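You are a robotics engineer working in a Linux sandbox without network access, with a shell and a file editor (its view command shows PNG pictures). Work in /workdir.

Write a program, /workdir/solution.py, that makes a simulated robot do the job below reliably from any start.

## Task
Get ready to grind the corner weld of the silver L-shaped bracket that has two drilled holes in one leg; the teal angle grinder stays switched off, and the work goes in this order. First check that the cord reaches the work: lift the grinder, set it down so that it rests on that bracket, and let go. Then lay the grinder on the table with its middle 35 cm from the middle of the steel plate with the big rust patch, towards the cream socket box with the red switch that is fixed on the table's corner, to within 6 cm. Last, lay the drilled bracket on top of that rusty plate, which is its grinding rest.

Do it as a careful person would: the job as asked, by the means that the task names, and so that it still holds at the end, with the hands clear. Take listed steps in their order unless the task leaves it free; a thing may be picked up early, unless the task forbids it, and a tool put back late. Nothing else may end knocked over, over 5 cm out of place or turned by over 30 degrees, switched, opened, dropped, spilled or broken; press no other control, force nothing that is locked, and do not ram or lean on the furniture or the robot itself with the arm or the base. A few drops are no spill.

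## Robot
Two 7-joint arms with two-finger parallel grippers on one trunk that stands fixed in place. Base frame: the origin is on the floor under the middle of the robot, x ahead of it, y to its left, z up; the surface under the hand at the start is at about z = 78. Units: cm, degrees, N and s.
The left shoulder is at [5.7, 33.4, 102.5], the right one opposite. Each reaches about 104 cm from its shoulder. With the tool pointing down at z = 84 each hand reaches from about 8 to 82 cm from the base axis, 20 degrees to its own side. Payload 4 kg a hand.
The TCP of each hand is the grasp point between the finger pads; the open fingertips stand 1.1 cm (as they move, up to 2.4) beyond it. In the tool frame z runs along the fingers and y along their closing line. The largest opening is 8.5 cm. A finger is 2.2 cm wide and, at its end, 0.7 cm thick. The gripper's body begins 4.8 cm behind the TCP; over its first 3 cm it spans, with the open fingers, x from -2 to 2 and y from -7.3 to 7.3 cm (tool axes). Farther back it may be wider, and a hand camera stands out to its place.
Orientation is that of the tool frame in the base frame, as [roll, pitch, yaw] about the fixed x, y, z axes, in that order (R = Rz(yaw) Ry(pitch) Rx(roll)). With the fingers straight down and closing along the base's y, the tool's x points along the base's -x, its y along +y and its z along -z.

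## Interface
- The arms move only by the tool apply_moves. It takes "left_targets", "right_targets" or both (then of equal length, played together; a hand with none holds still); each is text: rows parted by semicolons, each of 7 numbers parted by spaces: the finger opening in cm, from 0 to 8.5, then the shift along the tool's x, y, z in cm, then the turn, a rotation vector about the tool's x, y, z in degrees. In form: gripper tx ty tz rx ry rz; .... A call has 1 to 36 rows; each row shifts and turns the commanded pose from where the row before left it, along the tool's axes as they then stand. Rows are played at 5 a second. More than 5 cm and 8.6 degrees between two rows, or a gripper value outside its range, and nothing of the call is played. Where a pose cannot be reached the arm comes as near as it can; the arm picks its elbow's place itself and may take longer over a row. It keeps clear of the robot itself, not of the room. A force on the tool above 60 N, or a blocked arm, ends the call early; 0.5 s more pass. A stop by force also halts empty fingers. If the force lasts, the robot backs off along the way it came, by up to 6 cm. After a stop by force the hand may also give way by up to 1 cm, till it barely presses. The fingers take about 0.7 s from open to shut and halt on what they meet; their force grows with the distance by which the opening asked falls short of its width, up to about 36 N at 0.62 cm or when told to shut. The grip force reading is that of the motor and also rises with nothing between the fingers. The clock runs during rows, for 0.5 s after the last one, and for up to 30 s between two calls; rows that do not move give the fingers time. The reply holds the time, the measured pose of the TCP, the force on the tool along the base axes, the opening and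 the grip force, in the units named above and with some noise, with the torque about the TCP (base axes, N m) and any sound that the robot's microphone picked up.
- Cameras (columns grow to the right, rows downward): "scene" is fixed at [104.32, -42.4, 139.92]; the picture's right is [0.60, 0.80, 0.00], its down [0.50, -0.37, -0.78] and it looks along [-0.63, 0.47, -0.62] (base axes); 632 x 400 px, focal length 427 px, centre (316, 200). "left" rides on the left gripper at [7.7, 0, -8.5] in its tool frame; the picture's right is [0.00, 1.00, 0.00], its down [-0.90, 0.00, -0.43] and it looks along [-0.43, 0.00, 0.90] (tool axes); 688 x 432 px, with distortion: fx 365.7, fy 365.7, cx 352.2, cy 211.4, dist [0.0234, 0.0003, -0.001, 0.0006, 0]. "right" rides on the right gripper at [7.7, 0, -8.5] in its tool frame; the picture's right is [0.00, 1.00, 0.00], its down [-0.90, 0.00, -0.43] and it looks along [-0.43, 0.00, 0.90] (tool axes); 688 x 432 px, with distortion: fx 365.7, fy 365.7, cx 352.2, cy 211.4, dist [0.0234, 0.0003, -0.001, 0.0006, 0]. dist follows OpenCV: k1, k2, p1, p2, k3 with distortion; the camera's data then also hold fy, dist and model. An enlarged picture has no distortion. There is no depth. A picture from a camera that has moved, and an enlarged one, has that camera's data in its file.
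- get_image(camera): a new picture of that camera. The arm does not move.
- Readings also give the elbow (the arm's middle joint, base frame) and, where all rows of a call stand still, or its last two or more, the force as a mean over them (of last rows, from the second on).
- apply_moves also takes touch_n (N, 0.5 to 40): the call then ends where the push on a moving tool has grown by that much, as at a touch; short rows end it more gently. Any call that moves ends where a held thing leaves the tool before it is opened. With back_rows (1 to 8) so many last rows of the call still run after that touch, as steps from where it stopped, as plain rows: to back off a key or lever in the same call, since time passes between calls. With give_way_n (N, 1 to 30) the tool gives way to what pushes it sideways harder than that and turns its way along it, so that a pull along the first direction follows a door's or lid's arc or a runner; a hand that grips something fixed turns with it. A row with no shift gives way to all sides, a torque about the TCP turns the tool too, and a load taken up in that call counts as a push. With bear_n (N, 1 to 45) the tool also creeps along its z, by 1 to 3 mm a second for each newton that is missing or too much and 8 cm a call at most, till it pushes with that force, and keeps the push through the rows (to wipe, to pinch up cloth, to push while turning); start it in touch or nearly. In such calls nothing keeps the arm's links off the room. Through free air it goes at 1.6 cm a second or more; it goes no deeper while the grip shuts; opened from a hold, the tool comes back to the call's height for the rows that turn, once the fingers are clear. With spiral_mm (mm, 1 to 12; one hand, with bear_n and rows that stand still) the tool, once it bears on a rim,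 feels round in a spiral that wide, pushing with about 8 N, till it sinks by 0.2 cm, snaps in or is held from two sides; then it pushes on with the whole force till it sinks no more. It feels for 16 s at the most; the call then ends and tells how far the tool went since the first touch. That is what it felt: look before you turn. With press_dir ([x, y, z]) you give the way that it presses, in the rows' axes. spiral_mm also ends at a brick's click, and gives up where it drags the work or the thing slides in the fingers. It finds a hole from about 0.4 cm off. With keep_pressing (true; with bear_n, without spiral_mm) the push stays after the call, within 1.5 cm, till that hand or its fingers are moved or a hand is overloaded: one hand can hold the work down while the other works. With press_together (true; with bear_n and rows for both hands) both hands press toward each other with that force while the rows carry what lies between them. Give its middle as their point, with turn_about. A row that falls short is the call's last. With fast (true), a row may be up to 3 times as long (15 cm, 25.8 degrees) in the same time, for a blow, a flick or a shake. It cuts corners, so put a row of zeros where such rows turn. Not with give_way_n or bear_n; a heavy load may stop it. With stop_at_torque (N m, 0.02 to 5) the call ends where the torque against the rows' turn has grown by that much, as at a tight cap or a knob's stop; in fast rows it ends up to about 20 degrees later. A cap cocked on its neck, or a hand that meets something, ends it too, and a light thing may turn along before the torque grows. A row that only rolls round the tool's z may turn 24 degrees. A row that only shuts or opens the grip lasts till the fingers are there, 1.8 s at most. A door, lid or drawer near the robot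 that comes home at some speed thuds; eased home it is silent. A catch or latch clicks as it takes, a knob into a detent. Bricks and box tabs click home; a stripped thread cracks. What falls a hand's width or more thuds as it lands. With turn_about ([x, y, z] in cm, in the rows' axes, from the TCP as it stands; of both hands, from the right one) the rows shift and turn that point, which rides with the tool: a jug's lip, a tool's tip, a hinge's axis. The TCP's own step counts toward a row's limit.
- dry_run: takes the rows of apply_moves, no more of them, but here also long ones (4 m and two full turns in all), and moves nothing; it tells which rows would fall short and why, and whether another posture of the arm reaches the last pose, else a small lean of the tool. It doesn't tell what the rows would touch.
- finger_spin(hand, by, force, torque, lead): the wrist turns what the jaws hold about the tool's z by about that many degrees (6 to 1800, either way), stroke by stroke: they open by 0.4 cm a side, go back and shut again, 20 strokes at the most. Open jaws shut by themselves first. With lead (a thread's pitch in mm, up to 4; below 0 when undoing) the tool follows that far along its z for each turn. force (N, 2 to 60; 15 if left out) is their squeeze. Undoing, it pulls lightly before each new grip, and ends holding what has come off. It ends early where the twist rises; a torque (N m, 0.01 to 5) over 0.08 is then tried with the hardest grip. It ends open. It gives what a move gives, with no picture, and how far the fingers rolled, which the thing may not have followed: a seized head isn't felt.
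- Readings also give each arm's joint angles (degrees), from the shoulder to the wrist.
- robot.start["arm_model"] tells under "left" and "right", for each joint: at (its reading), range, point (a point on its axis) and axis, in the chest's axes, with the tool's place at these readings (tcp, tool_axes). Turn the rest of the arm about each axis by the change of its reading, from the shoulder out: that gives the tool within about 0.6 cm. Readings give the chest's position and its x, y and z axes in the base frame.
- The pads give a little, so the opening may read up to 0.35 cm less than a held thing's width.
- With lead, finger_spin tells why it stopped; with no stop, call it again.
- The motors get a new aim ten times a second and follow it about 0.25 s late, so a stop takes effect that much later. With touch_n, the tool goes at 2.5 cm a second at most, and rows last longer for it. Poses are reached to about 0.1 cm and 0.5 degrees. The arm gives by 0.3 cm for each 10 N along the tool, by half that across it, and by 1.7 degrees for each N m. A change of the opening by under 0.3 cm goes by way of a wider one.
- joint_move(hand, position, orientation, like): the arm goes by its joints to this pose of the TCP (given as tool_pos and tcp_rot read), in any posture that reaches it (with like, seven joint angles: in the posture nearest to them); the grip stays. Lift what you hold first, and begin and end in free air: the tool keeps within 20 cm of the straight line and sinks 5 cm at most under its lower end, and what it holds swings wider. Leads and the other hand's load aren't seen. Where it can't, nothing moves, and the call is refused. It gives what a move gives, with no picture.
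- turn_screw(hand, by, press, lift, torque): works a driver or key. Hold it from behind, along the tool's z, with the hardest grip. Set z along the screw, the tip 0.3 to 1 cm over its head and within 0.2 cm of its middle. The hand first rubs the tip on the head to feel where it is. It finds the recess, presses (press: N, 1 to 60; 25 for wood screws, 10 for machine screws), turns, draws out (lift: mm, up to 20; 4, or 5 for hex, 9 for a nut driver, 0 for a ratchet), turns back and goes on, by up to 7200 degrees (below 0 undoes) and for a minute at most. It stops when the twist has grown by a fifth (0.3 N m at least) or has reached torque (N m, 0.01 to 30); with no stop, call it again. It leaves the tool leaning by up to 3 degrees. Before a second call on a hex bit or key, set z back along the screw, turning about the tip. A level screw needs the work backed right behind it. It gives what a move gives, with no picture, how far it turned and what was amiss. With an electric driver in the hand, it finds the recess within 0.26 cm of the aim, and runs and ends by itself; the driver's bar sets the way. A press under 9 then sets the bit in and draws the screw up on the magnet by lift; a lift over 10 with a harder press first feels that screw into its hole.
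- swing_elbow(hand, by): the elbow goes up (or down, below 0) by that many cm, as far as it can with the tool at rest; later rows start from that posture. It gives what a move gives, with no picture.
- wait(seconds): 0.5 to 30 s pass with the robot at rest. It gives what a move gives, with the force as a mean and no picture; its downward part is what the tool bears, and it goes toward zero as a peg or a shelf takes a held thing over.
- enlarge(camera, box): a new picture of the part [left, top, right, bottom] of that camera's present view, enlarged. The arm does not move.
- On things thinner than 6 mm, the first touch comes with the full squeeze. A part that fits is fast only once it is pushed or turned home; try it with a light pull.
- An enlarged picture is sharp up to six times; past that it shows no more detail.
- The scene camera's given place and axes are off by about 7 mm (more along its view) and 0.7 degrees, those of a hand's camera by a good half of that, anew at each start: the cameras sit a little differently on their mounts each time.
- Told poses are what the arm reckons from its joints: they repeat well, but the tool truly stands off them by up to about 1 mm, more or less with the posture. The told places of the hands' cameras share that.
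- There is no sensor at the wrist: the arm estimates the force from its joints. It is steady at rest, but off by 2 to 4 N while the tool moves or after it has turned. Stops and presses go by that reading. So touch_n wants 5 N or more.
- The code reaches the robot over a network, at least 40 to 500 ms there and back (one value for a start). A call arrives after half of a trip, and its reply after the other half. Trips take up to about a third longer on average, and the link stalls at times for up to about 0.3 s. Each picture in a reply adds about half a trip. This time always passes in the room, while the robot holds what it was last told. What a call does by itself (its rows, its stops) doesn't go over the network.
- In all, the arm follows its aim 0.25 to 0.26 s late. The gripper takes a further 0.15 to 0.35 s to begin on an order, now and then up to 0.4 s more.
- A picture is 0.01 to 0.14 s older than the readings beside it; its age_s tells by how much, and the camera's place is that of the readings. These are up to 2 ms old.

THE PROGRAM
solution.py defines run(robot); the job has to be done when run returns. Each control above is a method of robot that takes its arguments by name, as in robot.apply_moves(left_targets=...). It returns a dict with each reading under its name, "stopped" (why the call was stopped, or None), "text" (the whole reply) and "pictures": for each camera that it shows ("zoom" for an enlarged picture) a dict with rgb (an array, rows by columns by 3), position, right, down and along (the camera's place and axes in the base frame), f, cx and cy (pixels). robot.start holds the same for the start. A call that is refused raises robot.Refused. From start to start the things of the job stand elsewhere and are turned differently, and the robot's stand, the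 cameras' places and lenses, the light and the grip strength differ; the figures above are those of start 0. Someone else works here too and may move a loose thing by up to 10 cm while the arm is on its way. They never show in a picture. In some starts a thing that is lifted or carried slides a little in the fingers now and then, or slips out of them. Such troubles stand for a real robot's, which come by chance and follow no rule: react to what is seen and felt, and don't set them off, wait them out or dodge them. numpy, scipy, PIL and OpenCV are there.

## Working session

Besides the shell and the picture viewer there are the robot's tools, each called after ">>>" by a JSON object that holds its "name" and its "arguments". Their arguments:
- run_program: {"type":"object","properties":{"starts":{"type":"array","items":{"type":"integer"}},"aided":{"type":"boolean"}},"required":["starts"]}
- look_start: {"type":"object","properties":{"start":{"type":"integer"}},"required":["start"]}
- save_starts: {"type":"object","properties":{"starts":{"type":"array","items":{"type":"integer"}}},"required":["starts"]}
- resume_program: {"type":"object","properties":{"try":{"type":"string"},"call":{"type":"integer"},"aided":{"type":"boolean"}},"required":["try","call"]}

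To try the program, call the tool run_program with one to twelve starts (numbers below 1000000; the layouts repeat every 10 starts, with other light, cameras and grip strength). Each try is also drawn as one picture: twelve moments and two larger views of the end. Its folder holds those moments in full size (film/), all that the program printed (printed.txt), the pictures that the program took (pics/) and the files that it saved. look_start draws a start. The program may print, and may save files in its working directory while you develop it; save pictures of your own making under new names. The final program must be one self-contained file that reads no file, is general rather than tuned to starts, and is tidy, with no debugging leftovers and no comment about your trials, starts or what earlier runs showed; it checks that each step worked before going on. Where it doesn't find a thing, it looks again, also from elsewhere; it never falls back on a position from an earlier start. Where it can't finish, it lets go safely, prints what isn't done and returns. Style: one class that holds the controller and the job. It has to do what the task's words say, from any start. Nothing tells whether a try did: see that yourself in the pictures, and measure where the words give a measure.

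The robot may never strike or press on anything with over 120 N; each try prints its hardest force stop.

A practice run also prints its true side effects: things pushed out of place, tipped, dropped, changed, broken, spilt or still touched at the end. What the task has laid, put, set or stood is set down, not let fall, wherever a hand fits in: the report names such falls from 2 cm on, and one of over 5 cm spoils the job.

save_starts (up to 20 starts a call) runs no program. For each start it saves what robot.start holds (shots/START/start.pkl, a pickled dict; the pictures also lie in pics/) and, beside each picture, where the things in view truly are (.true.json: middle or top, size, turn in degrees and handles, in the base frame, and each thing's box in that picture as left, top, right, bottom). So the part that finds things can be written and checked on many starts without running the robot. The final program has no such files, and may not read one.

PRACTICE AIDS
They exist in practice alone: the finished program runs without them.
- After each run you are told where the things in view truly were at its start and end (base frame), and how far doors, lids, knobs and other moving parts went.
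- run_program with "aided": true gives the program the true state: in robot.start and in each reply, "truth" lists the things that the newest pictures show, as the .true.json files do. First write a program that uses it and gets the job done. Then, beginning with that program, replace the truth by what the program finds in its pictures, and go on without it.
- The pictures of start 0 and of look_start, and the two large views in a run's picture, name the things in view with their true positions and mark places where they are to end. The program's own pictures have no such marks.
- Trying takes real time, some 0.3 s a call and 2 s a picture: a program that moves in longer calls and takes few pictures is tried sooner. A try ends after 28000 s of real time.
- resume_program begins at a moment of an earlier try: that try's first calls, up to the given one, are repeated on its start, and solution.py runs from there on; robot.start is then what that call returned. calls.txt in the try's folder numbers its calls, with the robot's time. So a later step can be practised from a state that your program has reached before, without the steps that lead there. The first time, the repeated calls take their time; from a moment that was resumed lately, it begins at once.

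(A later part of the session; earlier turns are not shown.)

```bash
cd /workdir && cat src/d_move.py src/e_plan.py
```

```text
    # ---- moving the arms

    @staticmethod
    def axes(pose):
        return Rotation.from_euler("ZXY", [pose[3], pose[5], -pose[4]], degrees=True).as_matrix() * [1, -1, -1]

    @staticmethod
    def pose_of(place, axes):
        yaw, roll, pitch = Rotation.from_matrix(axes * [1, -1, -1]).as_euler("ZXY", degrees=True)
        return np.array([*place, yaw, -pitch, roll])

    def pose(self, hand):
        return self.pose_of(*self.frame(hand))

    def sided(self, hand, pose):
        return self.raised(pose * [1, MIRROR[hand], 1, MIRROR[hand], 1, 1], self.table)

    @staticmethod
    def raised(pose, by, lean=0.0):
        return np.add(pose, [0, 0, by, 0, lean, 0])

    def backed(self, pose, by):
        return pose - by * np.array([*self.axes(pose)[:, 2], 0, 0, 0])

    def tool_at(self, pose, hold):
        """The tool's pose where it has this hold on a thing at this pose."""
        turn = Rotation.from_euler("ZYX", pose[3:], degrees=True).as_matrix()
        return self.pose_of(pose[:3] + turn @ hold[:3], turn @ self.axes(hold))

    def hold_on(self, pose, hand):
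        """The tool's pose in the frame of a thing at this pose."""
        turn, (place, axes) = Rotation.from_euler("ZYX", pose[3:], degrees=True).as_matrix(), self.frame(hand)
        return self.pose_of(turn.T @ (place - pose[:3]), turn.T @ axes)

    def wrist(self, hand, poses):
        """The wrist from the shoulder: its level offset and its height."""
        lean = np.radians(poses[..., 4])
        out = poses[..., :2] - HAND * np.sin(lean)[..., None] * self.unit(poses[..., 3]) - SHOULDER[hand][:2]
        return out, poses[..., 2] + HAND * np.cos(lean) - SHOULDER[hand][2]

    def strain(self, hand, poses, load=0.0):
        """How near tool poses are to the arm's limits of reach, joint range, shoulder torque and room; 1 is the limit."""
        out, up = self.wrist(hand, poses)
        radius, twist, lean = self.length(out), self.wrap(poses[..., 3] - self.bearing(out)), np.radians(poses[..., 4])
        span = np.hypot(radius, up)
        slope = np.arctan2(up, radius) - np.arccos(np.clip((span ** 2 + FOREARM ** 2 - UPPER_ARM ** 2) / (2 * span * FOREARM), -1, 1))
        bend = np.degrees(np.arccos(np.cos(slope) * np.sin(lean) * np.cos(np.radians(twist)) - np.sin(slope) * np.cos(lean)))
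        tip = poses[..., :2] - SHOULDER[hand][:2]
        torque = (19.4 * (radius - FOREARM * np.cos(slope)) + 18.6 * radius + 10.7 * self.length(tip)
                  + load * self.length(tip - 4.8 * self.unit(poses[..., 3]))) / 100
        idle = self.sided(OTHER[hand], LOOKOUT)[:2] - SHOULDER[hand][:2]
        room = np.minimum(self.length(tip - idle), self.length(out - idle))
        return np.max([(span - 66) / 5.5, (32 - span) / 7, (bend - 100) / 14, 0.6 * (25 - bend) / 25, (abs(twist) - 145) / 22,
                       (torque - 30.5) / 3.2, (26 - room) / 8, (18 - out[..., 0]) / 8, 0 * span], 0)

    def above(self, hand, pose):
        """A pose in free air over this one, drawn in as far as the reach needs."""
        high = np.array([*pose[:2], max(pose[2], self.table + FREE_HEIGHT), *pose[3:5], 0])
        out, up = self.wrist(hand, high)
        high[:2] -= out * max(0.0, 1 - np.sqrt(max(68 ** 2 - up ** 2, 0)) / self.length(out))
        return high

    def rows(self, hand, path, step, turn):
        place, axes = self.frame(hand)
        rows = []
        for pose in path:
            shift = pose[:3] - place
            spin = Rotation.from_matrix(axes.T @ self.axes(pose)).as_rotvec(degrees=True)
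            count = int(max(self.length(shift) / step, self.length(spin) / turn)) + 1
            for _ in range(count):
                rows.append([self.opening[hand], *(axes.T @ shift / count), *(spin / count)])
                axes = axes @ Rotation.from_rotvec(spin / count, degrees=True).as_matrix()
            place = pose[:3]
        return rows

    @staticmethod
    def targets(hand, rows):
        return {hand + "_targets": "; ".join(" ".join("%.4f" % value for value in row) for row in rows)}

    def reachable(self, hand, path):
        path = path[:-1:len(path) // 28 + 1] + path[-1:]
        return "short" not in self.robot.dry_run(**self.targets(hand, self.rows(hand, path, 100, 90)))["text"]

    def play(self, hand, rows, **options):
        for first in range(0, len(rows), 36):
            self.state = self.robot.apply_moves(**self.targets(hand, rows[first:first + 36]), **options)
            if self.state["stopped"]:
                return False
        return True

    def move(self, hand, path, step=2.5, turn=6.0, **options):
        """Go through the poses on straight lines; tells whether the tool got there unhindered."""
        done = self.play(hand, self.rows(hand, path, step, turn), **options)
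        return done and self.length(self.pose(hand)[:3] - path[-1][:3]) < 1.5

    def fingers(self, hand, opening):
        self.opening[hand] = opening
        self.play(hand, [[opening, 0, 0, 0, 0, 0, 0]] * 3)

    def travel(self, hand, pose):
        """Take the empty hand through free air to a pose, elbow up."""
        if self.pose(hand)[2] < self.table + FREE_HEIGHT - 2:
            self.move(hand, [self.above(hand, self.pose(hand))])
        azimuth = self.bearing(self.wrist(hand, pose)[0])
        like = [MIRROR[hand] * float(azimuth), 40, 0, 75, 0, 70, MIRROR[hand] * float(self.wrap(pose[3] - azimuth))]
        for stations in ([pose], [self.sided(hand, VIEWS[-1]), pose]):
            try:
                for station in stations:
                    orientation = Rotation.from_matrix(self.axes(station)).as_euler("xyz", degrees=True)
                    self.state = self.robot.joint_move(hand=hand, position=station[:3].tolist(), orientation=orientation.tolist(), like=like)
            except self.robot.Refused:
                continue
            if self.length(self.pose(hand)[:3] - pose[:3]) < 2:
                return True
        return False

    def parked(self, hand):
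        return self.length(self.pose(hand)[:3] - self.sided(hand, LOOKOUT)[:3]) < 2

    def park(self, hand):
        if not self.parked(hand):
            self.travel(hand, self.sided(hand, LOOKOUT))

    # ---- planning

    def carried(self, places, x, y):
        """Where a point of a thing is when the thing is at these places (x, y, heading)."""
        return places[..., :2] + x * self.unit(places[..., 2]) + y * self.unit(places[..., 2] + 90)

    def crowding(self, name, places, margin=2.0):
        """By how many cm a thing at these places comes too near to others, and by how many it overhangs the table."""
        others = np.any([self.footprint(n, self.where[n]) for n in STACK if n != name], 0)
        room = ndimage.distance_transform_edt(~(self.clutter & self.extent | others))
        outside = ndimage.distance_transform_edt(~ndimage.binary_erosion(self.extent, iterations=3))
        if name != "grinder":
            outside += np.maximum(10 - ndimage.distance_transform_edt(~self.footprint("grinder", self.where["grinder"])), 0)
        crowded, overhang = 0.0, 0.0
        for x, y, radius in SPINE[name]:
            cells = np.moveaxis(self.carried(places, x, y) - AREA[:2], -1, 0)[::-1]
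            crowded += np.maximum(radius + margin - ndimage.map_coordinates(room, cells, order=1, mode="nearest"), 0)
            overhang += ndimage.map_coordinates(outside, cells, order=1, mode="nearest")
        return crowded, overhang

    def effort(self, name, places, hand, grip, aloft):
        """The strain of holding a thing at these places, and that of also coming to it or leaving it there."""
        x, y, z, turn, lean, _ = grip.pose
        tools = np.zeros((*places.shape[:-1], 6)) + [0, 0, self.table + z + aloft * LOW_CARRY, turn, lean, 0]
        tools[..., :2] = self.carried(places, x, y)
        tools[..., 3] += places[..., 2]
        holding = self.strain(hand, tools, WEIGHT[name] * aloft)
        tools[..., :2] -= 8 * np.sin(np.radians(lean)) * self.unit(tools[..., 3])
        tools[..., 2] += 8 * np.cos(np.radians(lean))
        return holding, np.maximum(holding, self.strain(hand, tools))

    def plan(self, name, goals, shunned):
        """The first leg of the cheapest way to bring a thing to one of the goals, by carrying, sliding and changing grips.

        Gives the hand, the grip and the stretches, each as (aloft, places). shunned holds added costs of (hand, grip).
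        """
        def price(strain, limit=1.0):
            return np.where(strain > limit, np.inf, np.maximum(strain - 0.3, 0) ** 2)

        def link(source, sink, cost):
            usable = np.isfinite(cost)
            edges.append((source[usable], sink[usable], cost[usable].astype(np.float32)))

        start, pitch, edges = self.where[name], np.array([3.0, 3.0, 15.0]), []
        corner = np.array([start[0] % 3 + 12, start[1] % 3 - 75, start[3]])
        grid = corner + pitch * np.moveaxis(np.indices((33, 50, 24)), 0, -1)
        first = tuple(np.round((start[[0, 1, 3]] - corner) / pitch).astype(int))
        modes = [(hand, grip, aloft) for hand in HANDS for grip in GRIPS[name] for aloft in (True, False)
                 if (grip.lifts if aloft else grip.slides)]
        nodes = np.arange((len(modes) + 1) * grid[..., 0].size, dtype=np.int32).reshape(-1, *grid.shape[:3])
        crowded, overhang = self.crowding(name, grid)
        overhang[[0, -1]] = overhang[:, [0, -1]] = np.inf
        landing = 6 * crowded + 10 * overhang
        for m, (hand, grip, aloft) in enumerate(modes):
            holding, reaching = self.effort(name, grid, hand, grip, aloft)
            toll = 8 * price(holding) + (1 + 0.08 * crowded + 2 * overhang if aloft else 2.5 + landing)
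            for hop in filter(any, product((-1, 0, 1), repeat=3)):
                sideways = np.abs(self.unit(grid[..., 2] + 90) @ hop[:2] + hop[2]) * (0 if grip.lifts else 3)
                onward = [np.roll(layer, np.negative(hop), (0, 1, 2)) for layer in (nodes[m], toll)]
                link(nodes[m], onward[0], self.length(hop) * (toll + onward[1]) / 2 + sideways)
            taking = 40 * price(reaching, 0.9)
            taking[first] = 40 * price(reaching[first], 1.05) if aloft or start[2] < self.table + 1.8 else np.inf
            link(nodes[-1], nodes[m], 30 + taking + shunned.get((hand, grip), 0))
            link(nodes[m], nodes[-1], 1 + 10 * price(reaching) + landing)
            if grip.lifts and not aloft:
                link(nodes[m], nodes[m - 1], 3 + 0 * crowded)
                link(nodes[m - 1], nodes[m], 3 + landing)
        source, sink, cost = map(np.concatenate, zip(*edges))
        graph = sparse.csr_matrix((cost, (source, sink)), shape=(nodes.size, nodes.size))
        spent, before = dijkstra(graph, indices=nodes[-1][first], return_predecessors=True)

        ends = []
        for goal, extra in goals:
            place = goal[[0, 1, 3]]
            cells = tuple((((place - corner) // pitch).astype(int) + list(product((0, 1), repeat=3))).T % np.c_[list(grid.shape[:3])])
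            for m, (hand, grip, aloft) in enumerate(modes):
                if aloft or goal[2] < self.table + 0.3:
                    node = min(nodes[m][cells], key=lambda n: spent[n])
                    ends.append((spent[node] + extra + 40 * price(self.effort(name, place, hand, grip, aloft)[1]), node, place))
        total, node, place = min(ends, key=lambda end: end[0])
        if not np.isfinite(total):
            raise RuntimeError("the arms can't bring the %s there" % name)

        way = []
        while before[node] >= 0:
            m, *cell = np.unravel_index(node, nodes.shape)
            way.insert(0, (m, grid[tuple(cell)]))
            node = before[node]
        way.append((way[-1][0], place))
        self.dev_plan(name, total, way, modes)  #DEV
        stretches = []
        for m, steps in groupby(way, key=lambda step: step[0]):
            if m == len(modes):
                break
            stretches.append((modes[m][2], self.smoothed(np.array([place for _, place in steps]))))
        return *modes[way[0][0]][:2], [stretch for stretch in stretches if len(stretch[1]) > 1]

    @staticmethod
    def smoothed(places):
        places[:, 2] = np.unwrap(places[:, 2], period=360)
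        for _ in range(3):
            places[1:-1] = (places[:-2] + 2 * places[1:-1] + places[2:]) / 4
        return places
```

```bash
cd /workdir && cat src/f_job.py src/g_dev.py; cat dev/lg.sh
```

```text
    # ---- handling

    def lying(self, place, height=0.0):
        return np.array([place[0], place[1], self.table + height, place[2], 0.0, 0.0])

    def apart(self, name, one, two):
        """How far any point of a thing is from itself between two poses."""
        return max(self.length(a - b).max() for a, b in zip(self.solids(name, one), self.solids(name, two)))

    def grasp_pose(self, name, grip):
        """Where to take the thing; a tilt or height too small to be real is left out."""
        pose = self.where[name]
        tool = self.tool_at(pose, np.array(grip.pose))
        if abs(pose[4]) < 3 and abs(pose[5]) < 5:
            tool[3:] = np.add(grip.pose[3:], [pose[3], 0, 0])
            if tool[2] < self.table + grip.pose[2] + 0.5:
                tool[2] = self.table + grip.pose[2]
        return tool

    def holds(self, hand, grip):
        return abs(self.state[hand + "_gripper_width"] - grip.width) < 0.55

    def reach_for(self, name, hand, grip):
        """Bring the open hand just over the thing; tells whether all is still where the plan has it."""
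        planned = dict(self.where)
        self.park(OTHER[hand])
        if not self.travel(hand, self.above(hand, self.backed(self.grasp_pose(name, grip), 12))):
            return False
        self.observe(name)
        if any(self.apart(n, planned[n], self.where[n]) > 2 for n in STACK) or self.parked(hand):
            return False
        self.opening[hand] = grip.opening
        self.move(hand, [self.backed(self.grasp_pose(name, grip), 12)])
        seen = self.where[name]
        pose, share, _ = self.refine(name, seen, self.look(hand), reaches=(1.0, 0.6, 0.4))
        self.dev_found(name, [(pose, share, _)], pose, [])  #DEV
        if share < 0.55 or self.apart(name, seen, pose) > 1.2:
            self.move(hand, [self.above(hand, self.pose(hand))])
            self.observe(name)
            return False
        self.where[name] = pose
        return True

    def grasp(self, name, hand, grip):
        """Close on the thing from just over it; tells whether it sits in the hand as meant."""
        target = self.grasp_pose(name, grip)
        self.move(hand, [self.backed(target, 9)], 1.0)
        self.move(hand, [target], 0.4, touch_n=8)
        if self.length(self.pose(hand)[:3] - target[:3]) > 0.8 or not self.stays(name, self.look(OTHER[hand], "scene")):
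            return False
        self.fingers(hand, 0.0)
        return self.holds(hand, grip)

    def slide(self, name, hand, grip, places):
        """Draw the thing along the table, where the arm reaches too far to bear its weight."""
        here = self.raised(self.pose(hand), 0.25 * grip.lifts)
        hold = self.hold_on(self.where[name], hand)
        path = [self.tool_at(self.lying(place), hold) for place in places[1:]]
        for pose in path:
            pose[[2, 4, 5]] = here[[2, 4, 5]]
        done = self.move(hand, path, 0.8, 3.0, touch_n=32) and self.holds(hand, grip)
        self.follow(name, hand, hold)
        return done

    def follow(self, name, hand, hold):
        """Note where the thing is if the hand still has this hold on it."""
        place, axes = self.frame(hand)
        turn = axes @ self.axes(hold).T
        self.where[name] = np.array([*(place - turn @ hold[:3]), *Rotation.from_matrix(turn).as_euler("ZYX", degrees=True)])

    def carry(self, name, hand, grip, places, landmark):
        """Lift the thing, carry it low over the table and set it down, watching its seat in the hand and the landmark."""
        droop = 3.0 if name == "grinder" else 0.0
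        meant = hold = self.raised(grip.pose, 0, -droop)
        crowded = self.crowding(name, places, 1.0)[0] > 0
        high = ndimage.binary_dilation(crowded)
        poses = [self.lying(place, HIGH_CARRY if up else LOW_CARRY) for place, up in zip(places, high)]
        last_bare = np.maximum.accumulate(np.where(crowded, 0, np.arange(len(places))))
        done, at = self.move(hand, [self.raised(self.pose(hand), 1.4, -0.7 * droop)], 0.3), -1
        for stop in sorted({0, last_bare[-1], len(places) - 1}):
            path = [self.tool_at(pose, hold) for pose in poses[at + 1:stop + 1]]
            done, at = done and self.move(hand, path, 1.5 if stop else 0.5, 4.0) and self.holds(hand, grip), stop
            self.follow(name, hand, hold)
            if not done:
                break
            pictures = self.look(OTHER[hand], "scene") if name == "grinder" else self.look()
            expected, slid = self.where[name], False
            if not self.stays(name, pictures):
                hold = self.hold_on(self.where[name], hand)
                slid = (self.where[name] is expected or self.length(hold[:3] - meant[:3]) > 2
                        or np.abs(self.wrap(hold[3:] - meant[3:])).max() > 10)
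            moved = not self.stays(landmark, pictures)
            self.dev('hold', hold - meant, slid, moved)  #DEV
            if moved or slid and stop < len(places) - 1:
                done = False
                if last_bare[stop] < stop:
                    self.move(hand, [self.tool_at(pose, hold) for pose in poses[last_bare[stop]:stop][::-1]], 1.5, 4.0)
                break
        if done:
            done = self.move(hand, [self.raised(self.tool_at(poses[-1], hold), 0, 0.4 * droop)], 0.5, 2.0)
        if self.state[hand + "_gripper_width"] > 0.7 * grip.width:
            here = self.pose(hand)
            self.move(hand, [self.raised(here, self.table + grip.pose[2] - 0.8 - here[2])], 0.25, touch_n=5 + 0.7 * WEIGHT[name])
        self.follow(name, hand, hold)
        return done and self.holds(hand, grip)

    def let_go(self, hand, grip):
        """Give the thing's weight over to what it lies on, open and withdraw."""
        for _ in range(16):
            if self.opening[hand] > 0 or self.pose(hand)[2] < self.table + grip.pose[2] - 0.4:
                break
            self.state = self.robot.wait(seconds=0.5)
            if self.state[hand + "_contact_force"][2] > -5:
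                break
            self.move(hand, [self.raised(self.pose(hand), -0.25)])
        self.fingers(hand, grip.opening)
        clear = self.backed(self.pose(hand), 11)
        self.move(hand, [clear], 1.2)
        self.opening[hand] = OPEN
        self.move(hand, [self.above(hand, clear)])

    def bring(self, name, landmark, goals, achieved):
        """Move a thing, leg by leg, until the pictures show that it has got there."""
        shunned = {}
        for _ in range(14):
            if achieved():
                return
            hand, grip, stretches = self.plan(name, goals(), shunned)
            before, done = self.where[name], False
            path = [self.tool_at(self.lying(place, aloft * HIGH_CARRY), np.array(grip.pose))
                    for aloft, places in stretches for place in places]
            if self.reach_for(name, hand, grip) and (self.reachable(hand, path) or shunned.get((hand, grip), 0) > 20):
                try:
                    done = self.grasp(name, hand, grip) and all(
                        self.carry(name, hand, grip, places, landmark) if aloft else self.slide(name, hand, grip, places)
                        for aloft, places in stretches)
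                finally:
                    self.let_go(hand, grip)
                self.observe(name)
            if not done: self.dev('NOTE leg failed')  #DEV
            if not done and self.apart(name, before, self.where[name]) < 2.5:
                shunned[hand, grip] = 2 * shunned.get((hand, grip), 0) + 10
        if not achieved():
            raise RuntimeError("the %s did not get to its place" % name)

    # ---- the job

    def across_bracket(self):
        """The grinder bridges the bracket's corner, its flange on one leg and its tail on the other."""
        goals = []
        for flange, tail in (((12.15, 1.25, 0), (1.25, 14.25, 0)), ((1.25, 12.15, 0), (14.25, 1.25, 0))):
            front, back = self.placed(np.array([flange, tail]), self.where["bracket"])[:, :2]
            heading = self.bearing(front - back)
            goals.append((self.lying([*(front - 7.3 * self.unit(heading)), heading], 2.5), 0.0))
        return goals

    def grinder_rests(self):
        pose = self.where["grinder"]
        ends = self.placed(np.array([[-9.0, 0, 0], [7.5, 0, 0]]), pose)[:, 2] - self.table
        return ends.min() > 1.5 and any(self.apart("grinder", pose, goal) < 5 for goal, _ in self.across_bracket())

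    def spot(self):
        plate = self.where["plate"][:2]
        return plate + 35.0 * self.unit(self.bearing(self.box - plate))

    def at_spot(self):
        places = np.array([[*self.spot(), heading] for heading in range(0, 360, 10)], float)
        crowded, overhang = self.crowding("grinder", places)
        return [(self.lying(place), extra) for place, extra in zip(places, 6 * crowded + 10 * overhang)]

    def grinder_laid(self, tolerance=2.5):
        middle = self.placed(np.array([0.0, 0, 3.3]), self.where["grinder"])
        return self.length(middle[:2] - self.spot()) < tolerance and middle[2] < self.table + 4.3

    def on_plate(self):
        """Corner on corner, both legs lie on the plate and the bracket's weight falls well between them."""
        plate = self.where["plate"]
        places = np.array([[*plate[:2], plate[3] + turn] for turn in (0, 90, 180, 270)])
        places[:, :2] = [self.carried(place, *corner) for place, corner in zip(places, [(-8.0, -6.0), (-6.4, -8.4)] * 2)]
        clutter = ndimage.binary_dilation(self.clutter | self.footprint("grinder", self.where["grinder"]), iterations=3)
        poses = [self.lying(place, 0.8) for place in places]
        return [(pose, extra + 5 * (clutter & self.footprint("bracket", pose)).sum()) for pose, extra in zip(poses, (0, 8, 0, 8))]

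    def bracket_laid(self):
        return any(self.apart("bracket", self.where["bracket"], goal) < 1.6 for goal, _ in self.on_plate())

    def run(self):
        steps = ["rest the grinder on the drilled bracket", "lay the grinder 35 cm from the plate", "lay the bracket on the plate"]
        try:
            self.survey()
            self.bring("grinder", "bracket", self.across_bracket, self.grinder_rests)
            self.state = self.robot.wait(seconds=2.0)
            del steps[0]
            for _ in range(4):
                self.bring("grinder", "plate", self.at_spot, self.grinder_laid)
                self.bring("bracket", "plate", self.on_plate, lambda: self.bracket_laid() or not self.grinder_laid(4.0))
                for hand in HANDS:
                    self.park(hand)
                self.observe("bracket")
                if self.grinder_laid(4.0) and self.bracket_laid():
                    print("The job is done.")
                    return
            raise RuntimeError("things did not stay where they were laid")
        except (RuntimeError, self.robot.Refused) as trouble:
            if len(steps) == 2:
                steps = [step for step, done in zip(steps, (self.grinder_laid(4.0), self.bracket_laid())) if not done]
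            print("Stopped: %s. Not done: %s." % (trouble, "; ".join(steps) or "the last check"))

    def dev(self, *a):  #DEV
        with open('log.txt', 'a') as f: print(*[np.round(v, 2).tolist() if isinstance(v, (np.ndarray, float)) else v for v in a], file=f)  #DEV
    def dev_found(self, name, fits, pose, pictures):  #DEV
        T = getattr(self.robot, 'true_pose', lambda n: None)(name)  #DEV
        e = None if T is None or pose is None else np.r_[(pose - T)[:3], (pose[3] - T[3] + 90) % 180 - 90]  #DEV
        self.dev('  find', name, pose, ' '.join('%.2f/%d' % f[1:] for f in fits), *([] if e is None else ['err', e]))  #DEV
    def dev_survey(self):  #DEV
        import pickle; pickle.dump({k: getattr(self, k) for k in 'mount table white where box clutter extent'.split()}, open('cal.pkl', 'wb'))  #DEV
        self.dev('survey', self.table, self.box, self.spot(), np.median(abs(self.residual[0])), self.residual[1])  #DEV
    def dev_plan(self, name, total, way, modes):  #DEV
        self.dev('PLAN', name, float(total), *['|' if m == len(modes) else '%s%d%s>%s' % (modes[m][0][0], GRIPS[name].index(modes[m][1]), 'sA'[modes[m][2]], np.round(list(g)[-1][1]).astype(int).tolist()) for m, g in groupby(way, key=lambda s: s[0])])  #DEV
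class Spy:  #DEV
    def __init__(self, robot):  #DEV
        self.r, self.start, self.Refused, self.truth, self.st, self.n = robot, robot.start, robot.Refused, {}, robot.start, 0  #DEV
    def true_pose(self, name):  #DEV
        o = self.truth.get({'grinder': 'angle grinder', 'bracket': 'drilled steel bracket', 'plate': 'rusty base plate'}[name])  #DEV
        if o is None: return None  #DEV
        (x, y, z), a = o['centre'], o['yaw']  #DEV
        if name == 'bracket': return np.array([*(np.array([x, y]) - 9.65 * Job.unit(a) - 12.55 * Job.unit(a - 90)), z - 1.3, a - 90, 0, 0.])  #DEV
        return np.array([x, y, z - (3.3 if name == 'grinder' else .4), a, 0, 0.])  #DEV
    def __getattr__(self, call):  #DEV
        def f(**kw):  #DEV
            import pickle  #DEV
            self.n += 1  #DEV
            try: r = getattr(self.r, call)(**kw)  #DEV
            except self.Refused as e: Job.dev(None, 'REFUSED', call, str(e)[:200]); raise  #DEV
            self.truth.update({o['name']: o for o in r.get('truth') or []})  #DEV
            if call == 'get_image':  #DEV
                c = kw['camera']; p = dict(r['pictures'][c]); p['rgb'] = cv2.imencode('.jpg', p['rgb'], [1, 97, cv2.IMWRITE_JPEG_SAMPLING_FACTOR, cv2.IMWRITE_JPEG_SAMPLING_FACTOR_444])[1]  #DEV
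                pickle.dump(dict(pic=p, cam=c, truth=dict(self.truth), st={k: v for k, v in self.st.items() if k not in ('pictures', 'truth')}), open('p%03d_%s.pkl' % (self.n, c[0]), 'wb'))  #DEV
            elif call == 'dry_run':  #DEV
                if 'short' in r['text']: Job.dev(None, 'DRY', r['text'][:300])  #DEV
            else:  #DEV
                self.st = r; h = self.h = kw.get('hand') or ('left' if 'left_targets' in kw else 'right' if 'right_targets' in kw else self.h)  #DEV
                Job.dev(None, '#%d' % self.n, r['time'], call[0], h[0], *r[h + '_tool_pos'], *r[h + '_tcp_rot'][:0:-1], 'F', *np.round(r[h + '_contact_force']).astype(int), 'w', r[h + '_gripper_width'], round(r[h + '_grasp_force']), 'J', *np.round(r[h + '_joint angles']).astype(int), 'STOP ' + r['stopped'][:40] if r['stopped'] else '', 'HEARD %s' % r['heard'] if r.get('heard') else '')  #DEV
            return r  #DEV
        return f  #DEV

def run(robot):
    robot = Spy(robot)  #DEV
    Job(robot).run()
#!/bin/bash
# lg.sh RUN [all]: compact log
if [ "$2" = all ]; then grep -v ' w [rl] ' $1/log.txt | sed 's/ J [-0-9 ]*/ /; s/, / /g; s/stopped in row//' | cut -c1-135
else grep -E 'PLAN|STOP|HEARD|REFUSED|DRY|True|survey|NOTE' $1/log.txt | grep -v -e 'reachable True' | sed 's/ J [-0-9 ]*/ /; s/, / /g; s/stopped in row//' | cut -c1-170; fi
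```

```bash
cd /workdir && dev/lg.sh runs/017_start102 all | tail -n +14 | head -130
```

```text
  find grinder [64.2 -23.08 77.96 140.66 0.11 -0.17] 0.94/552 0.92/557 0.27/554 0.31/516
  find bracket [54.7 21.16 77.99 186.62 0.4 -0.69] 0.97/691
  find plate [75.36 7.29 77.87 90.15 -0.13 0.57] 0.92/527 0.92/526 0.89/526 0.45/495
survey 77.96 [106.5 -63.5] [89.45 -24.74] 0.04 89
PLAN grinder 110.9 r0s>[58 -23 471] r0A>[46 -5 351] | l0A>[49 13 -33]
#27 80.6 j r 55.02 -22.59 101.97 140.6 -35.9 F -1 0 1 w 8.5 0 
  find grinder [64.25 -23.05 77.88 139.99 -0.16 -1.37] 0.95/183
  stays bracket 0.97 212.4
  stays plate 0.99 125.4
#31 83.0 a r 63.63 -22.75 91.06 140.0 -36.1 F 0 -1 2 w 8.5 0 
  find grinder [64.27 -23.01 77.88 140.41 -0.16 -1.37] 0.93/55
#34 84.4 a r 62.59 -21.69 88.62 140.5 -36.1 F 0 0 1 w 8.5 0 
#35 89.5 a r 58.37 -18.19 81.49 140.5 -36.1 F 0 0 0 w 8.5 0 
  stays grinder 0.93 51.6
#38 91.9 a r 58.31 -18.25 81.55 140.1 -36.0 F -3 -1 0 w 7.59 26 
#39 94.6 a r 55.49 -15.92 81.55 111.0 -35.9 F 4 0 -7 w 7.59 26 
#40 96.2 a r 55.49 -15.91 83.1 110.4 -34.6 F 0 0 -18 w 7.59 26 
#41 97.2 a r 55.53 -15.93 83.72 110.7 -32.6 F 1 0 -18 w 7.59 26 
  stays grinder 0.95 36.0
  stays bracket 0.99 172.8
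hold [0.0 0.0 0.0 0.0 0.0 0.0] False False
#44 105.0 a r 53.67 -6.3 83.69 -8.7 -33.4 F 2 0 -18 w 7.59 26 
  stays grinder 0.97 68.4
  stays bracket 0.98 172.8
hold [0.0 0.0 0.0 0.0 0.0 0.0] False False
#47 106.1 a r 53.71 -6.31 83.91 -9.8 -33.7 F 1 -1 -16 w 7.59 26 
#48 109.7 a r 53.8 -6.16 81.53 -9.3 -33.5 F 0 0 -18 w 7.59 26 STOP  14 (right hand): the forc 
#50 111.5 a r 53.77 -6.26 81.54 -9.5 -33.5 F 0 -1 -13 w 7.59 26 
#52 113.4 a r 53.77 -6.25 81.54 -9.4 -33.5 F -1 -2 -8 w 7.59 26 
#54 115.2 a r 53.78 -6.25 81.53 -9.4 -33.4 F 1 -2 2 w 7.59 25 
#56 118.9 a r 53.57 -6.22 81.54 -9.1 -33.0 F 1 0 -1 w 8.5 0 
#57 121.5 a r 47.64 -5.35 89.89 -10.0 -33.7 F 0 2 -1 w 8.5 0 
#58 123.0 a r 47.65 -5.36 101.94 -9.4 -33.2 F 1 2 0 w 8.5 0 
  find grinder [46.4 -4.88 77.99 -8.39 0.19 0.58] 0.96/212
  stays bracket 0.97 226.2
  stays plate 0.98 143.4
PLAN grinder 39.36 l0A>[49 13 -33]
#62 135.6 j r 39.97 -46.97 114.02 62.0 -65.2 F -2 0 0 w 8.5 0 
#63 145.6 j l 47.0 -5.03 101.97 -8.4 -35.9 F 3 1 0 w 8.5 0 
  find grinder [46.36 -4.86 77.88 -8.57 -0.06 -0.49] 0.96/211
  stays bracket 0.96 220.2
  stays plate 0.97 138.6
#67 147.9 a l 46.78 -4.89 91.06 -8.6 -36.3 F 2 1 0 w 8.5 0 
  find grinder [46.38 -4.82 77.88 -8.62 -0.06 -0.49] 0.90/53
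#70 149.6 a l 48.77 -5.21 88.58 -8.3 -35.8 F 1 0 0 w 8.5 0 
#71 154.8 a l 53.94 -5.97 81.33 -8.6 -36.1 F 1 0 0 w 8.5 0 
  stays grinder 0.95 64.8
#74 156.6 a l 53.89 -6.05 81.39 -8.5 -36.1 F 0 -2 0 w 7.59 26 
#75 158.4 a l 53.95 -5.97 82.59 -8.8 -34.7 F 1 0 -19 w 7.59 26 
#76 161.1 a l 53.93 -5.95 85.89 -8.7 -31.8 F 0 -1 -18 w 7.59 26 
  stays grinder 0.84 68.4
  stays bracket 0.99 112.2
hold [0.0 0.0 0.0 0.0 0.0 0.0] False False
#79 166.1 a l 55.17 8.59 86.24 -32.3 -33.0 F -2 0 -19 w 7.59 26 
  stays grinder 0.78 63.6
  stays bracket 0.95 89.4
hold [0.0 0.0 0.0 0.0 0.0 0.0] False False
#82 167.5 a l 55.12 8.71 85.84 -33.9 -34.3 F -1 0 -15 w 7.59 25 
#83 170.3 a l 55.06 8.89 83.98 -34.2 -34.3 F 0 1 -16 w 7.59 25 STOP  11 (left hand): the force 
#85 172.1 a l 55.07 8.87 83.98 -34.3 -34.4 F 0 -1 -14 w 7.59 26 
#87 174.0 a l 55.06 8.87 83.97 -34.5 -34.3 F 0 0 -6 w 7.59 26 
#89 177.6 a l 55.11 8.9 84.34 -34.4 -34.7 F -4 4 0 w 8.5 0 
#90 180.9 a l 49.77 12.35 92.32 -34.4 -34.7 F 1 0 0 w 8.5 0 
#91 182.3 a l 49.83 12.31 101.88 -33.8 -34.7 F 0 0 -1 w 8.5 0 
  find grinder [48.49 12.06 80.48 -22.62 -0.94 2.03] 0.93/203
  stays bracket 0.96 118.8
  stays plate 0.97 140.4
PLAN grinder 121.16 l0A>[48 -6 -23] l0s>[63 -18 -23] | r1s>[89 -25 0]
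#96 190.2 j l 48.95 11.83 101.9 -22.6 -36.1 F 0 0 -2 w 8.5 0 
  find grinder [48.44 12.08 80.47 -22.35 -0.95 2.11] 0.93/206
  stays bracket 0.98 120.6
  stays plate 0.96 136.8
#100 193.0 a l 48.82 11.77 93.92 -22.4 -36.0 F 0 1 0 w 8.5 0 
  find grinder [48.48 12.07 80.48 -22.48 -0.95 2.11] 0.93/52
#103 194.7 a l 50.49 11.15 91.2 -22.4 -35.8 F 0 0 -1 w 8.5 0 
#104 200.6 a l 55.32 8.99 83.86 -22.5 -35.8 F 1 0 1 w 8.5 0 
  stays grinder 0.93 63.6
#107 202.5 a l 55.35 9.02 83.91 -22.2 -36.1 F 1 0 0 w 7.66 26 
#108 204.0 a l 55.63 9.0 85.73 -22.5 -35.5 F 0 1 -16 w 7.59 24 
#109 205.2 a l 55.38 9.07 85.82 -22.3 -31.9 F 0 1 -17 w 7.59 24 
  stays grinder 0.89 65.4
  stays plate 0.96 108.0
hold [0.0 0.0 0.0 0.0 0.0 0.0] False False
#112 210.7 a l 55.2 -8.69 83.21 -23.2 -32.4 F 0 1 -17 w 7.59 24 
  stays grinder 0.95 67.8
  stays plate 0.99 82.2
hold [0.0 0.0 0.0 0.0 0.0 0.0] False False
#115 212.0 a l 55.51 -8.89 83.78 -22.6 -34.1 F 0 1 -17 w 7.59 24 
#116 215.3 a l 55.66 -9.04 81.3 -22.2 -33.8 F 0 -2 -6 w 7.59 24 
#117 223.8 a l 70.3 -20.72 81.32 -22.4 -34.1 F -3 2 -5 w 7.59 24 
#119 228.2 a l 70.19 -20.66 81.09 -22.3 -34.1 F 1 -2 2 w 8.5 0 
#120 230.7 a l 64.61 -18.25 89.89 -22.2 -34.2 F -2 1 1 w 8.5 0 
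#121 233.0 a l 64.47 -18.37 102.0 -22.6 -34.5 F -2 0 0 w 8.5 0 
  find grinder [63.25 -17.85 77.92 -21.88 -0.01 -0.34] 0.96/213
  stays bracket 0.21 175.2
  find bracket [53.9 21.45 77.86 197.81 0.17 -0.66] 0.97/174
NOTE changed bracket [-0.8 0.28 -0.14 11.19 -0.24 0.03]
  find bracket [53.9 21.45 77.85 197.83 0.14 -0.64] 0.97/174
  stays plate 0.98 127.8
PLAN grinder 57.53 r1s>[89 -25 0]
#125 250.1 j l 40.04 47.03 113.99 -61.5 -65.1 F -1 -1 2 w 8.5 0 
#126 260.5 j r 54.6 -14.32 102.0 -21.8 -31.9 F 0 2 0 w 8.5 0 
  find grinder [63.33 -17.86 77.96 -21.69 0.05 0.72] 0.96/212
  stays bracket 0.98 180.6
  stays plate 0.88 148.8
#130 262.7 a r 54.59 -14.42 91.37 -21.8 -31.9 F 0 1 0 w 8.5 0 
  find grinder [63.32 -17.87 77.96 -21.75 0.05 0.72] 0.94/46
#133 264.1 a r 56.13 -15.06 88.85 -22.0 -32.1 F 0 0 0 w 8.5 0 
#134 269.2 a r 60.59 -16.85 81.33 -21.3 -32.2 F 0 1 -1 w 8.5 0 
  stays grinder 0.92 87.6
#137 271.3 a r 60.54 -16.85 81.34 -21.5 -32.2 F -1 0 -1 w 6.05 25 
#138 282.4 a r 85.1 -23.8 81.34 0.3 -31.9 F -3 0 1 w 6.05 25 
#139 283.6 a r 86.38 -24.5 81.31 0.4 -32.3 F -3 4 0 w 6.05 25 
#141 286.8 a r 86.38 -24.5 81.31 0.4 -32.3 F 0 1 0 w 8.5 0 
#142 289.4 a r 80.66 -24.71 90.62 0.4 -32.3 F -1 2 0 w 8.5 0 
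#143 291.0 a r 80.52 -24.45 101.88 0.4 -32.2 F -2 2 1 w 8.5 0 
  find grinder [89.35 -24.4 77.93 0.21 -0.16 0.82] 0.94/205
  stays bracket 0.98 174.0
  stays plate 0.9 124.2
PLAN bracket 42.4 l1A>[69 15 270]
#147 300.8 j r 40.02 -46.98 113.94 61.9 -64.8 F -3 1 -1 w 8.5 0 
#148 305.3 j l 50.62 19.01 101.96 -162.0 -19.9 F -2 -1 2 w 8.5 0 
  find bracket [53.99 21.41 77.87 197.59 0.33 -0.7] 0.97/245
  stays grinder 0.94 148.2
  stays plate 0.96 118.2
#152 307.4 a l 50.51 19.03 92.04 -162.5 -20.1 F 1 -1 3 w 6.05 0 
  find bracket [54.02 21.46 77.87 197.58 0.33 -0.7] 0.93/64
#155 308.8 a l 49.78 18.73 89.25 -162.5 -20.0 F -2 -1 2 w 6.05 0 
#156 313.9 a l 46.88 17.76 80.83 -162.5 -20.1 F 1 1 0 w 6.05 0 
  stays bracket 0.97 106.2
```

>>> {"name": "run_program", "arguments": {"starts": [201,203,205,207,208,206], "aided": true}}

```text
start 201: the program ran to its end; ended at 427 s after 230 calls; force stops 0; side effects: none; picture: runs/018_start201/film.png
truly, at the start (base frame, cm): angle grinder middle [79.5, -20.0, 81.3], turned 177.0 degrees; drilled steel bracket middle [33.5, 15.0, 79.3], turned -83.0 degrees; work table top [60.0, 10.0, 78.0], turned -90.0 degrees; rusty base plate middle [57.1, 17.4, 78.4], turned -90.0 degrees; fine grinding disc middle [50.0, -50.0, 78.9], turned -90.0 degrees; steel bracket middle [50.7, 44.1, 79.3], turned -83.0 degrees; coarse grinding disc middle [68.1, -19.4, 86.3], turned 177.0 degrees
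truly, at the end (base frame, cm): angle grinder middle [33.7, 0.8, 81.9], turned 98.0 degrees; drilled steel bracket middle [33.4, 15.1, 79.3], turned -84.0 degrees; work table top [60.0, 10.0, 78.0], turned -90.0 degrees; rusty base plate middle [57.1, 17.4, 78.4], turned -90.0 degrees; grinder switch middle [34.5, 2.9, 85.2], slid to -0.0 (shut 0.0, open 1.0); coarse grinding disc middle [27.8, 11.6, 83.5], turned 98.0 degrees; fine grinding disc middle [50.0, -50.0, 78.9], turned -90.0 degrees
truly, parts that move: grinder switch slides from 0 (shut) to 10 (open) mm: -0 at the start, -0 to -0 on the way, -0 at the end; socket switch turns from -10 (shut) to 10 (open) degrees: 10 at the start, 10 to 10 on the way, 10 at the end; spindle lock button slides from 0 (shut) to 4 (open) mm: -0 at the start, -0 to -0 on the way, -0 at the end
Stopped: the grinder did not get to its place. Not done: rest the grinder on the drilled bracket; lay the grinder 35 cm from the plate; lay the bracket on the plate.

start 203: the program ran to its end; ended at 382 s after 198 calls; force stops 0; side effects: none; picture: runs/018_start203/film.png
truly, at the start (base frame, cm): angle grinder middle [70.2, -28.1, 81.3], turned 57.0 degrees; drilled steel bracket middle [38.5, 10.0, 79.3], turned -83.0 degrees; work table top [65.0, 5.0, 78.0], turned -90.0 degrees; rusty base plate middle [62.1, 14.6, 78.4], turned -90.0 degrees; weld spatter middle [42.9, 35.9, 78.1], turned -130.0 degrees; steel bracket middle [55.7, 39.1, 79.3], turned -83.0 degrees; weld spatter middle [41.1, 48.5, 78.1], turned -170.0 degrees; fine grinding disc middle [55.0, -55.0, 78.9], turned -90.0 degrees
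truly, at the end (base frame, cm): angle grinder middle [78.1, -17.1, 81.3], turned -28.0 degrees; drilled steel bracket middle [65.9, 10.3, 80.0], turned 0.0 degrees; work table top [65.0, 5.0, 78.0], turned -90.0 degrees; rusty base plate middle [62.1, 14.6, 78.4], turned -90.0 degrees; steel bracket middle [55.7, 39.1, 79.3], turned -83.0 degrees; weld spatter middle [42.9, 35.9, 78.1], turned -130.0 degrees; fine grinding disc middle [55.0, -55.0, 78.9], turned -90.0 degrees; steel bracket middle [56.9, 63.9, 79.3], turned -70.0 degrees
truly, parts that move: spindle lock button slides from 0 (shut) to 4 (open) mm: -0 at the start, -0 to -0 on the way, -0 at the end; grinder switch slides from 0 (shut) to 10 (open) mm: -0 at the start, -0 to -0 on the way, -0 at the end; socket switch turns from -10 (shut) to 10 (open) degrees: 10 at the start, 10 to 10 on the way, 10 at the end
The job is done.

start 205: the program ran to its end; ended at 411 s after 209 calls; force stops 0; side effects: none; picture: runs/018_start205/film.png
truly, at the start (base frame, cm): angle grinder middle [65.4, -34.8, 81.3], turned 9.0 degrees; drilled steel bracket middle [38.5, 10.0, 79.3], turned -83.0 degrees; work table top [65.0, 5.0, 78.0], turned -90.0 degrees; rusty base plate middle [68.0, 13.0, 78.4], turned -90.0 degrees; weld spatter middle [43.0, 35.9, 78.1], turned -130.0 degrees; coarse grinding disc middle [76.7, -33.1, 86.3], turned 9.0 degrees; grinder switch middle [68.1, -37.8, 81.0], slid to -0.0 (shut 0.0, open 1.0); steel bracket middle [55.7, 39.1, 79.3], turned -83.0 degrees; fine grinding disc middle [55.0, -55.0, 78.9], turned -90.0 degrees
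truly, at the end (base frame, cm): angle grinder middle [82.2, -19.1, 81.3], turned 0.0 degrees; drilled steel bracket middle [71.8, 8.2, 79.9], turned 0.0 degrees; work table top [65.0, 5.0, 78.0], turned -90.0 degrees; rusty base plate middle [68.0, 13.0, 78.4], turned -90.0 degrees; steel bracket middle [55.7, 39.1, 79.3], turned -83.0 degrees; weld spatter middle [43.0, 35.9, 78.1], turned -130.0 degrees; fine grinding disc middle [55.0, -55.0, 78.9], turned -90.0 degrees; steel bracket middle [57.0, 63.9, 79.3], turned -70.0 degrees
truly, parts that move: grinder switch slides from 0 (shut) to 10 (open) mm: -0 at the start, -0 to -0 on the way, -0 at the end
The job is done.

start 207: the program ran to its end; ended at 458 s after 200 calls; force stops 0; side effects: none; picture: runs/018_start207/film.png
truly, at the start (base frame, cm): angle grinder middle [64.9, -21.3, 81.3], turned 82.0 degrees; drilled steel bracket middle [38.5, 10.0, 79.3], turned -83.0 degrees; work table top [65.0, 5.0, 78.0], turned -90.0 degrees; rusty base plate middle [67.3, 9.8, 78.4], turned -90.0 degrees; coarse grinding disc middle [66.4, -10.0, 86.3], turned 82.0 degrees; weld spatter middle [42.9, 35.9, 78.1], turned -130.0 degrees; grinder switch middle [68.5, -19.6, 81.0], slid to -0.0 (shut 0.0, open 1.0); steel bracket middle [55.7, 39.1, 79.3], turned -83.0 degrees
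truly, at the end (base frame, cm): angle grinder middle [82.0, -22.0, 81.3], turned -10.0 degrees; drilled steel bracket middle [70.9, 5.7, 80.0], turned 0.0 degrees; work table top [65.0, 5.0, 78.0], turned -90.0 degrees; rusty base plate middle [67.3, 9.8, 78.4], turned -90.0 degrees; steel bracket middle [55.7, 39.1, 79.3], turned -83.0 degrees; weld spatter middle [42.9, 35.9, 78.1], turned -130.0 degrees; fine grinding disc middle [55.0, -55.0, 78.9], turned -90.0 degrees; steel bracket middle [56.9, 63.9, 79.3], turned -70.0 degrees
truly, parts that move: grinder switch slides from 0 (shut) to 10 (open) mm: -0 at the start, -0 to -0 on the way, -0 at the end
The job is done.

start 208: the program ran to its end; ended at 51 s after 25 calls; force stops 0; side effects: none; picture: runs/018_start208/film.png
truly, at the start (base frame, cm): angle grinder middle [28.7, -29.3, 81.3], turned 84.0 degrees; drilled steel bracket middle [33.5, 15.0, 79.3], turned -83.0 degrees; work table top [60.0, 10.0, 78.0], turned -90.0 degrees; rusty base plate middle [57.5, 8.8, 78.4], turned -90.0 degrees; coarse grinding disc middle [30.0, -17.9, 86.3], turned 84.0 degrees; grinder switch middle [32.3, -27.5, 81.0], slid to -0.0 (shut 0.0, open 1.0); fine grinding disc middle [50.0, -50.0, 78.9], turned -90.0 degrees; weld spatter middle [38.0, 40.9, 78.1], turned -130.0 degrees; fibre sanding disc middle [73.2, -48.2, 78.2], turned -60.0 degrees; fibre sanding disc middle [74.0, -49.1, 78.4], turned -20.0 degrees; steel bracket middle [50.7, 44.1, 79.3], turned -83.0 degrees
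truly, at the end (base frame, cm): angle grinder middle [28.7, -29.3, 81.3], turned 84.0 degrees; drilled steel bracket middle [33.5, 15.0, 79.3], turned -83.0 degrees; work table top [60.0, 10.0, 78.0], turned -90.0 degrees; rusty base plate middle [57.5, 8.8, 78.4], turned -90.0 degrees; steel bracket middle [50.7, 44.1, 79.3], turned -83.0 degrees; fine grinding disc middle [50.0, -50.0, 78.9], turned -90.0 degrees; weld spatter middle [38.0, 40.9, 78.1], turned -130.0 degrees; grinder switch middle [32.3, -27.5, 81.0], slid to -0.0 (shut 0.0, open 1.0); coarse grinding disc middle [30.0, -17.9, 86.3], turned 84.0 degrees; steel bracket middle [52.0, 68.9, 79.3], turned -70.0 degrees
truly, parts that move: grinder switch slides from 0 (shut) to 10 (open) mm: -0 at the start, -0 to -0 on the way, -0 at the end; socket switch turns from -10 (shut) to 10 (open) degrees: 10 at the start, 10 to 10 on the way, 10 at the end
Stopped: the arms can't bring the grinder there. Not done: rest the grinder on the drilled bracket; lay the grinder 35 cm from the plate; lay the bracket on the plate.

start 206: the program ran to its end; ended at 226 s after 134 calls; force stops 0; side effects: none; picture: runs/018_start206/film.png
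truly, at the start (base frame, cm): angle grinder middle [37.8, -45.8, 81.3], turned 91.0 degrees; drilled steel bracket middle [33.5, 10.0, 79.3], turned -83.0 degrees; work table top [60.0, 5.0, 78.0], turned -90.0 degrees; rusty base plate middle [64.8, 3.4, 78.4], turned -90.0 degrees; coarse grinding disc middle [37.6, -34.5, 86.3], turned 91.0 degrees; grinder switch middle [41.1, -43.6, 81.0], slid to -0.0 (shut 0.0, open 1.0); fine grinding disc middle [50.0, -55.0, 78.9], turned -90.0 degrees; weld spatter middle [38.0, 35.9, 78.1], turned -130.0 degrees; steel bracket middle [50.7, 39.1, 79.3], turned -83.0 degrees
truly, at the end (base frame, cm): angle grinder middle [79.4, -27.3, 81.3], turned 43.0 degrees; drilled steel bracket middle [68.6, -0.9, 80.0], turned 0.0 degrees; work table top [60.0, 5.0, 78.0], turned -90.0 degrees; rusty base plate middle [64.8, 3.4, 78.4], turned -90.0 degrees; steel bracket middle [50.7, 39.1, 79.3], turned -83.0 degrees; fine grinding disc middle [50.0, -55.0, 78.9], turned -90.0 degrees; weld spatter middle [38.0, 35.9, 78.1], turned -130.0 degrees; steel bracket middle [52.0, 63.9, 79.3], turned -70.0 degrees
truly, parts that move: grinder switch slides from 0 (shut) to 10 (open) mm: -0 at the start, -0 to -0 on the way, -0 at the end
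The job is done.
```

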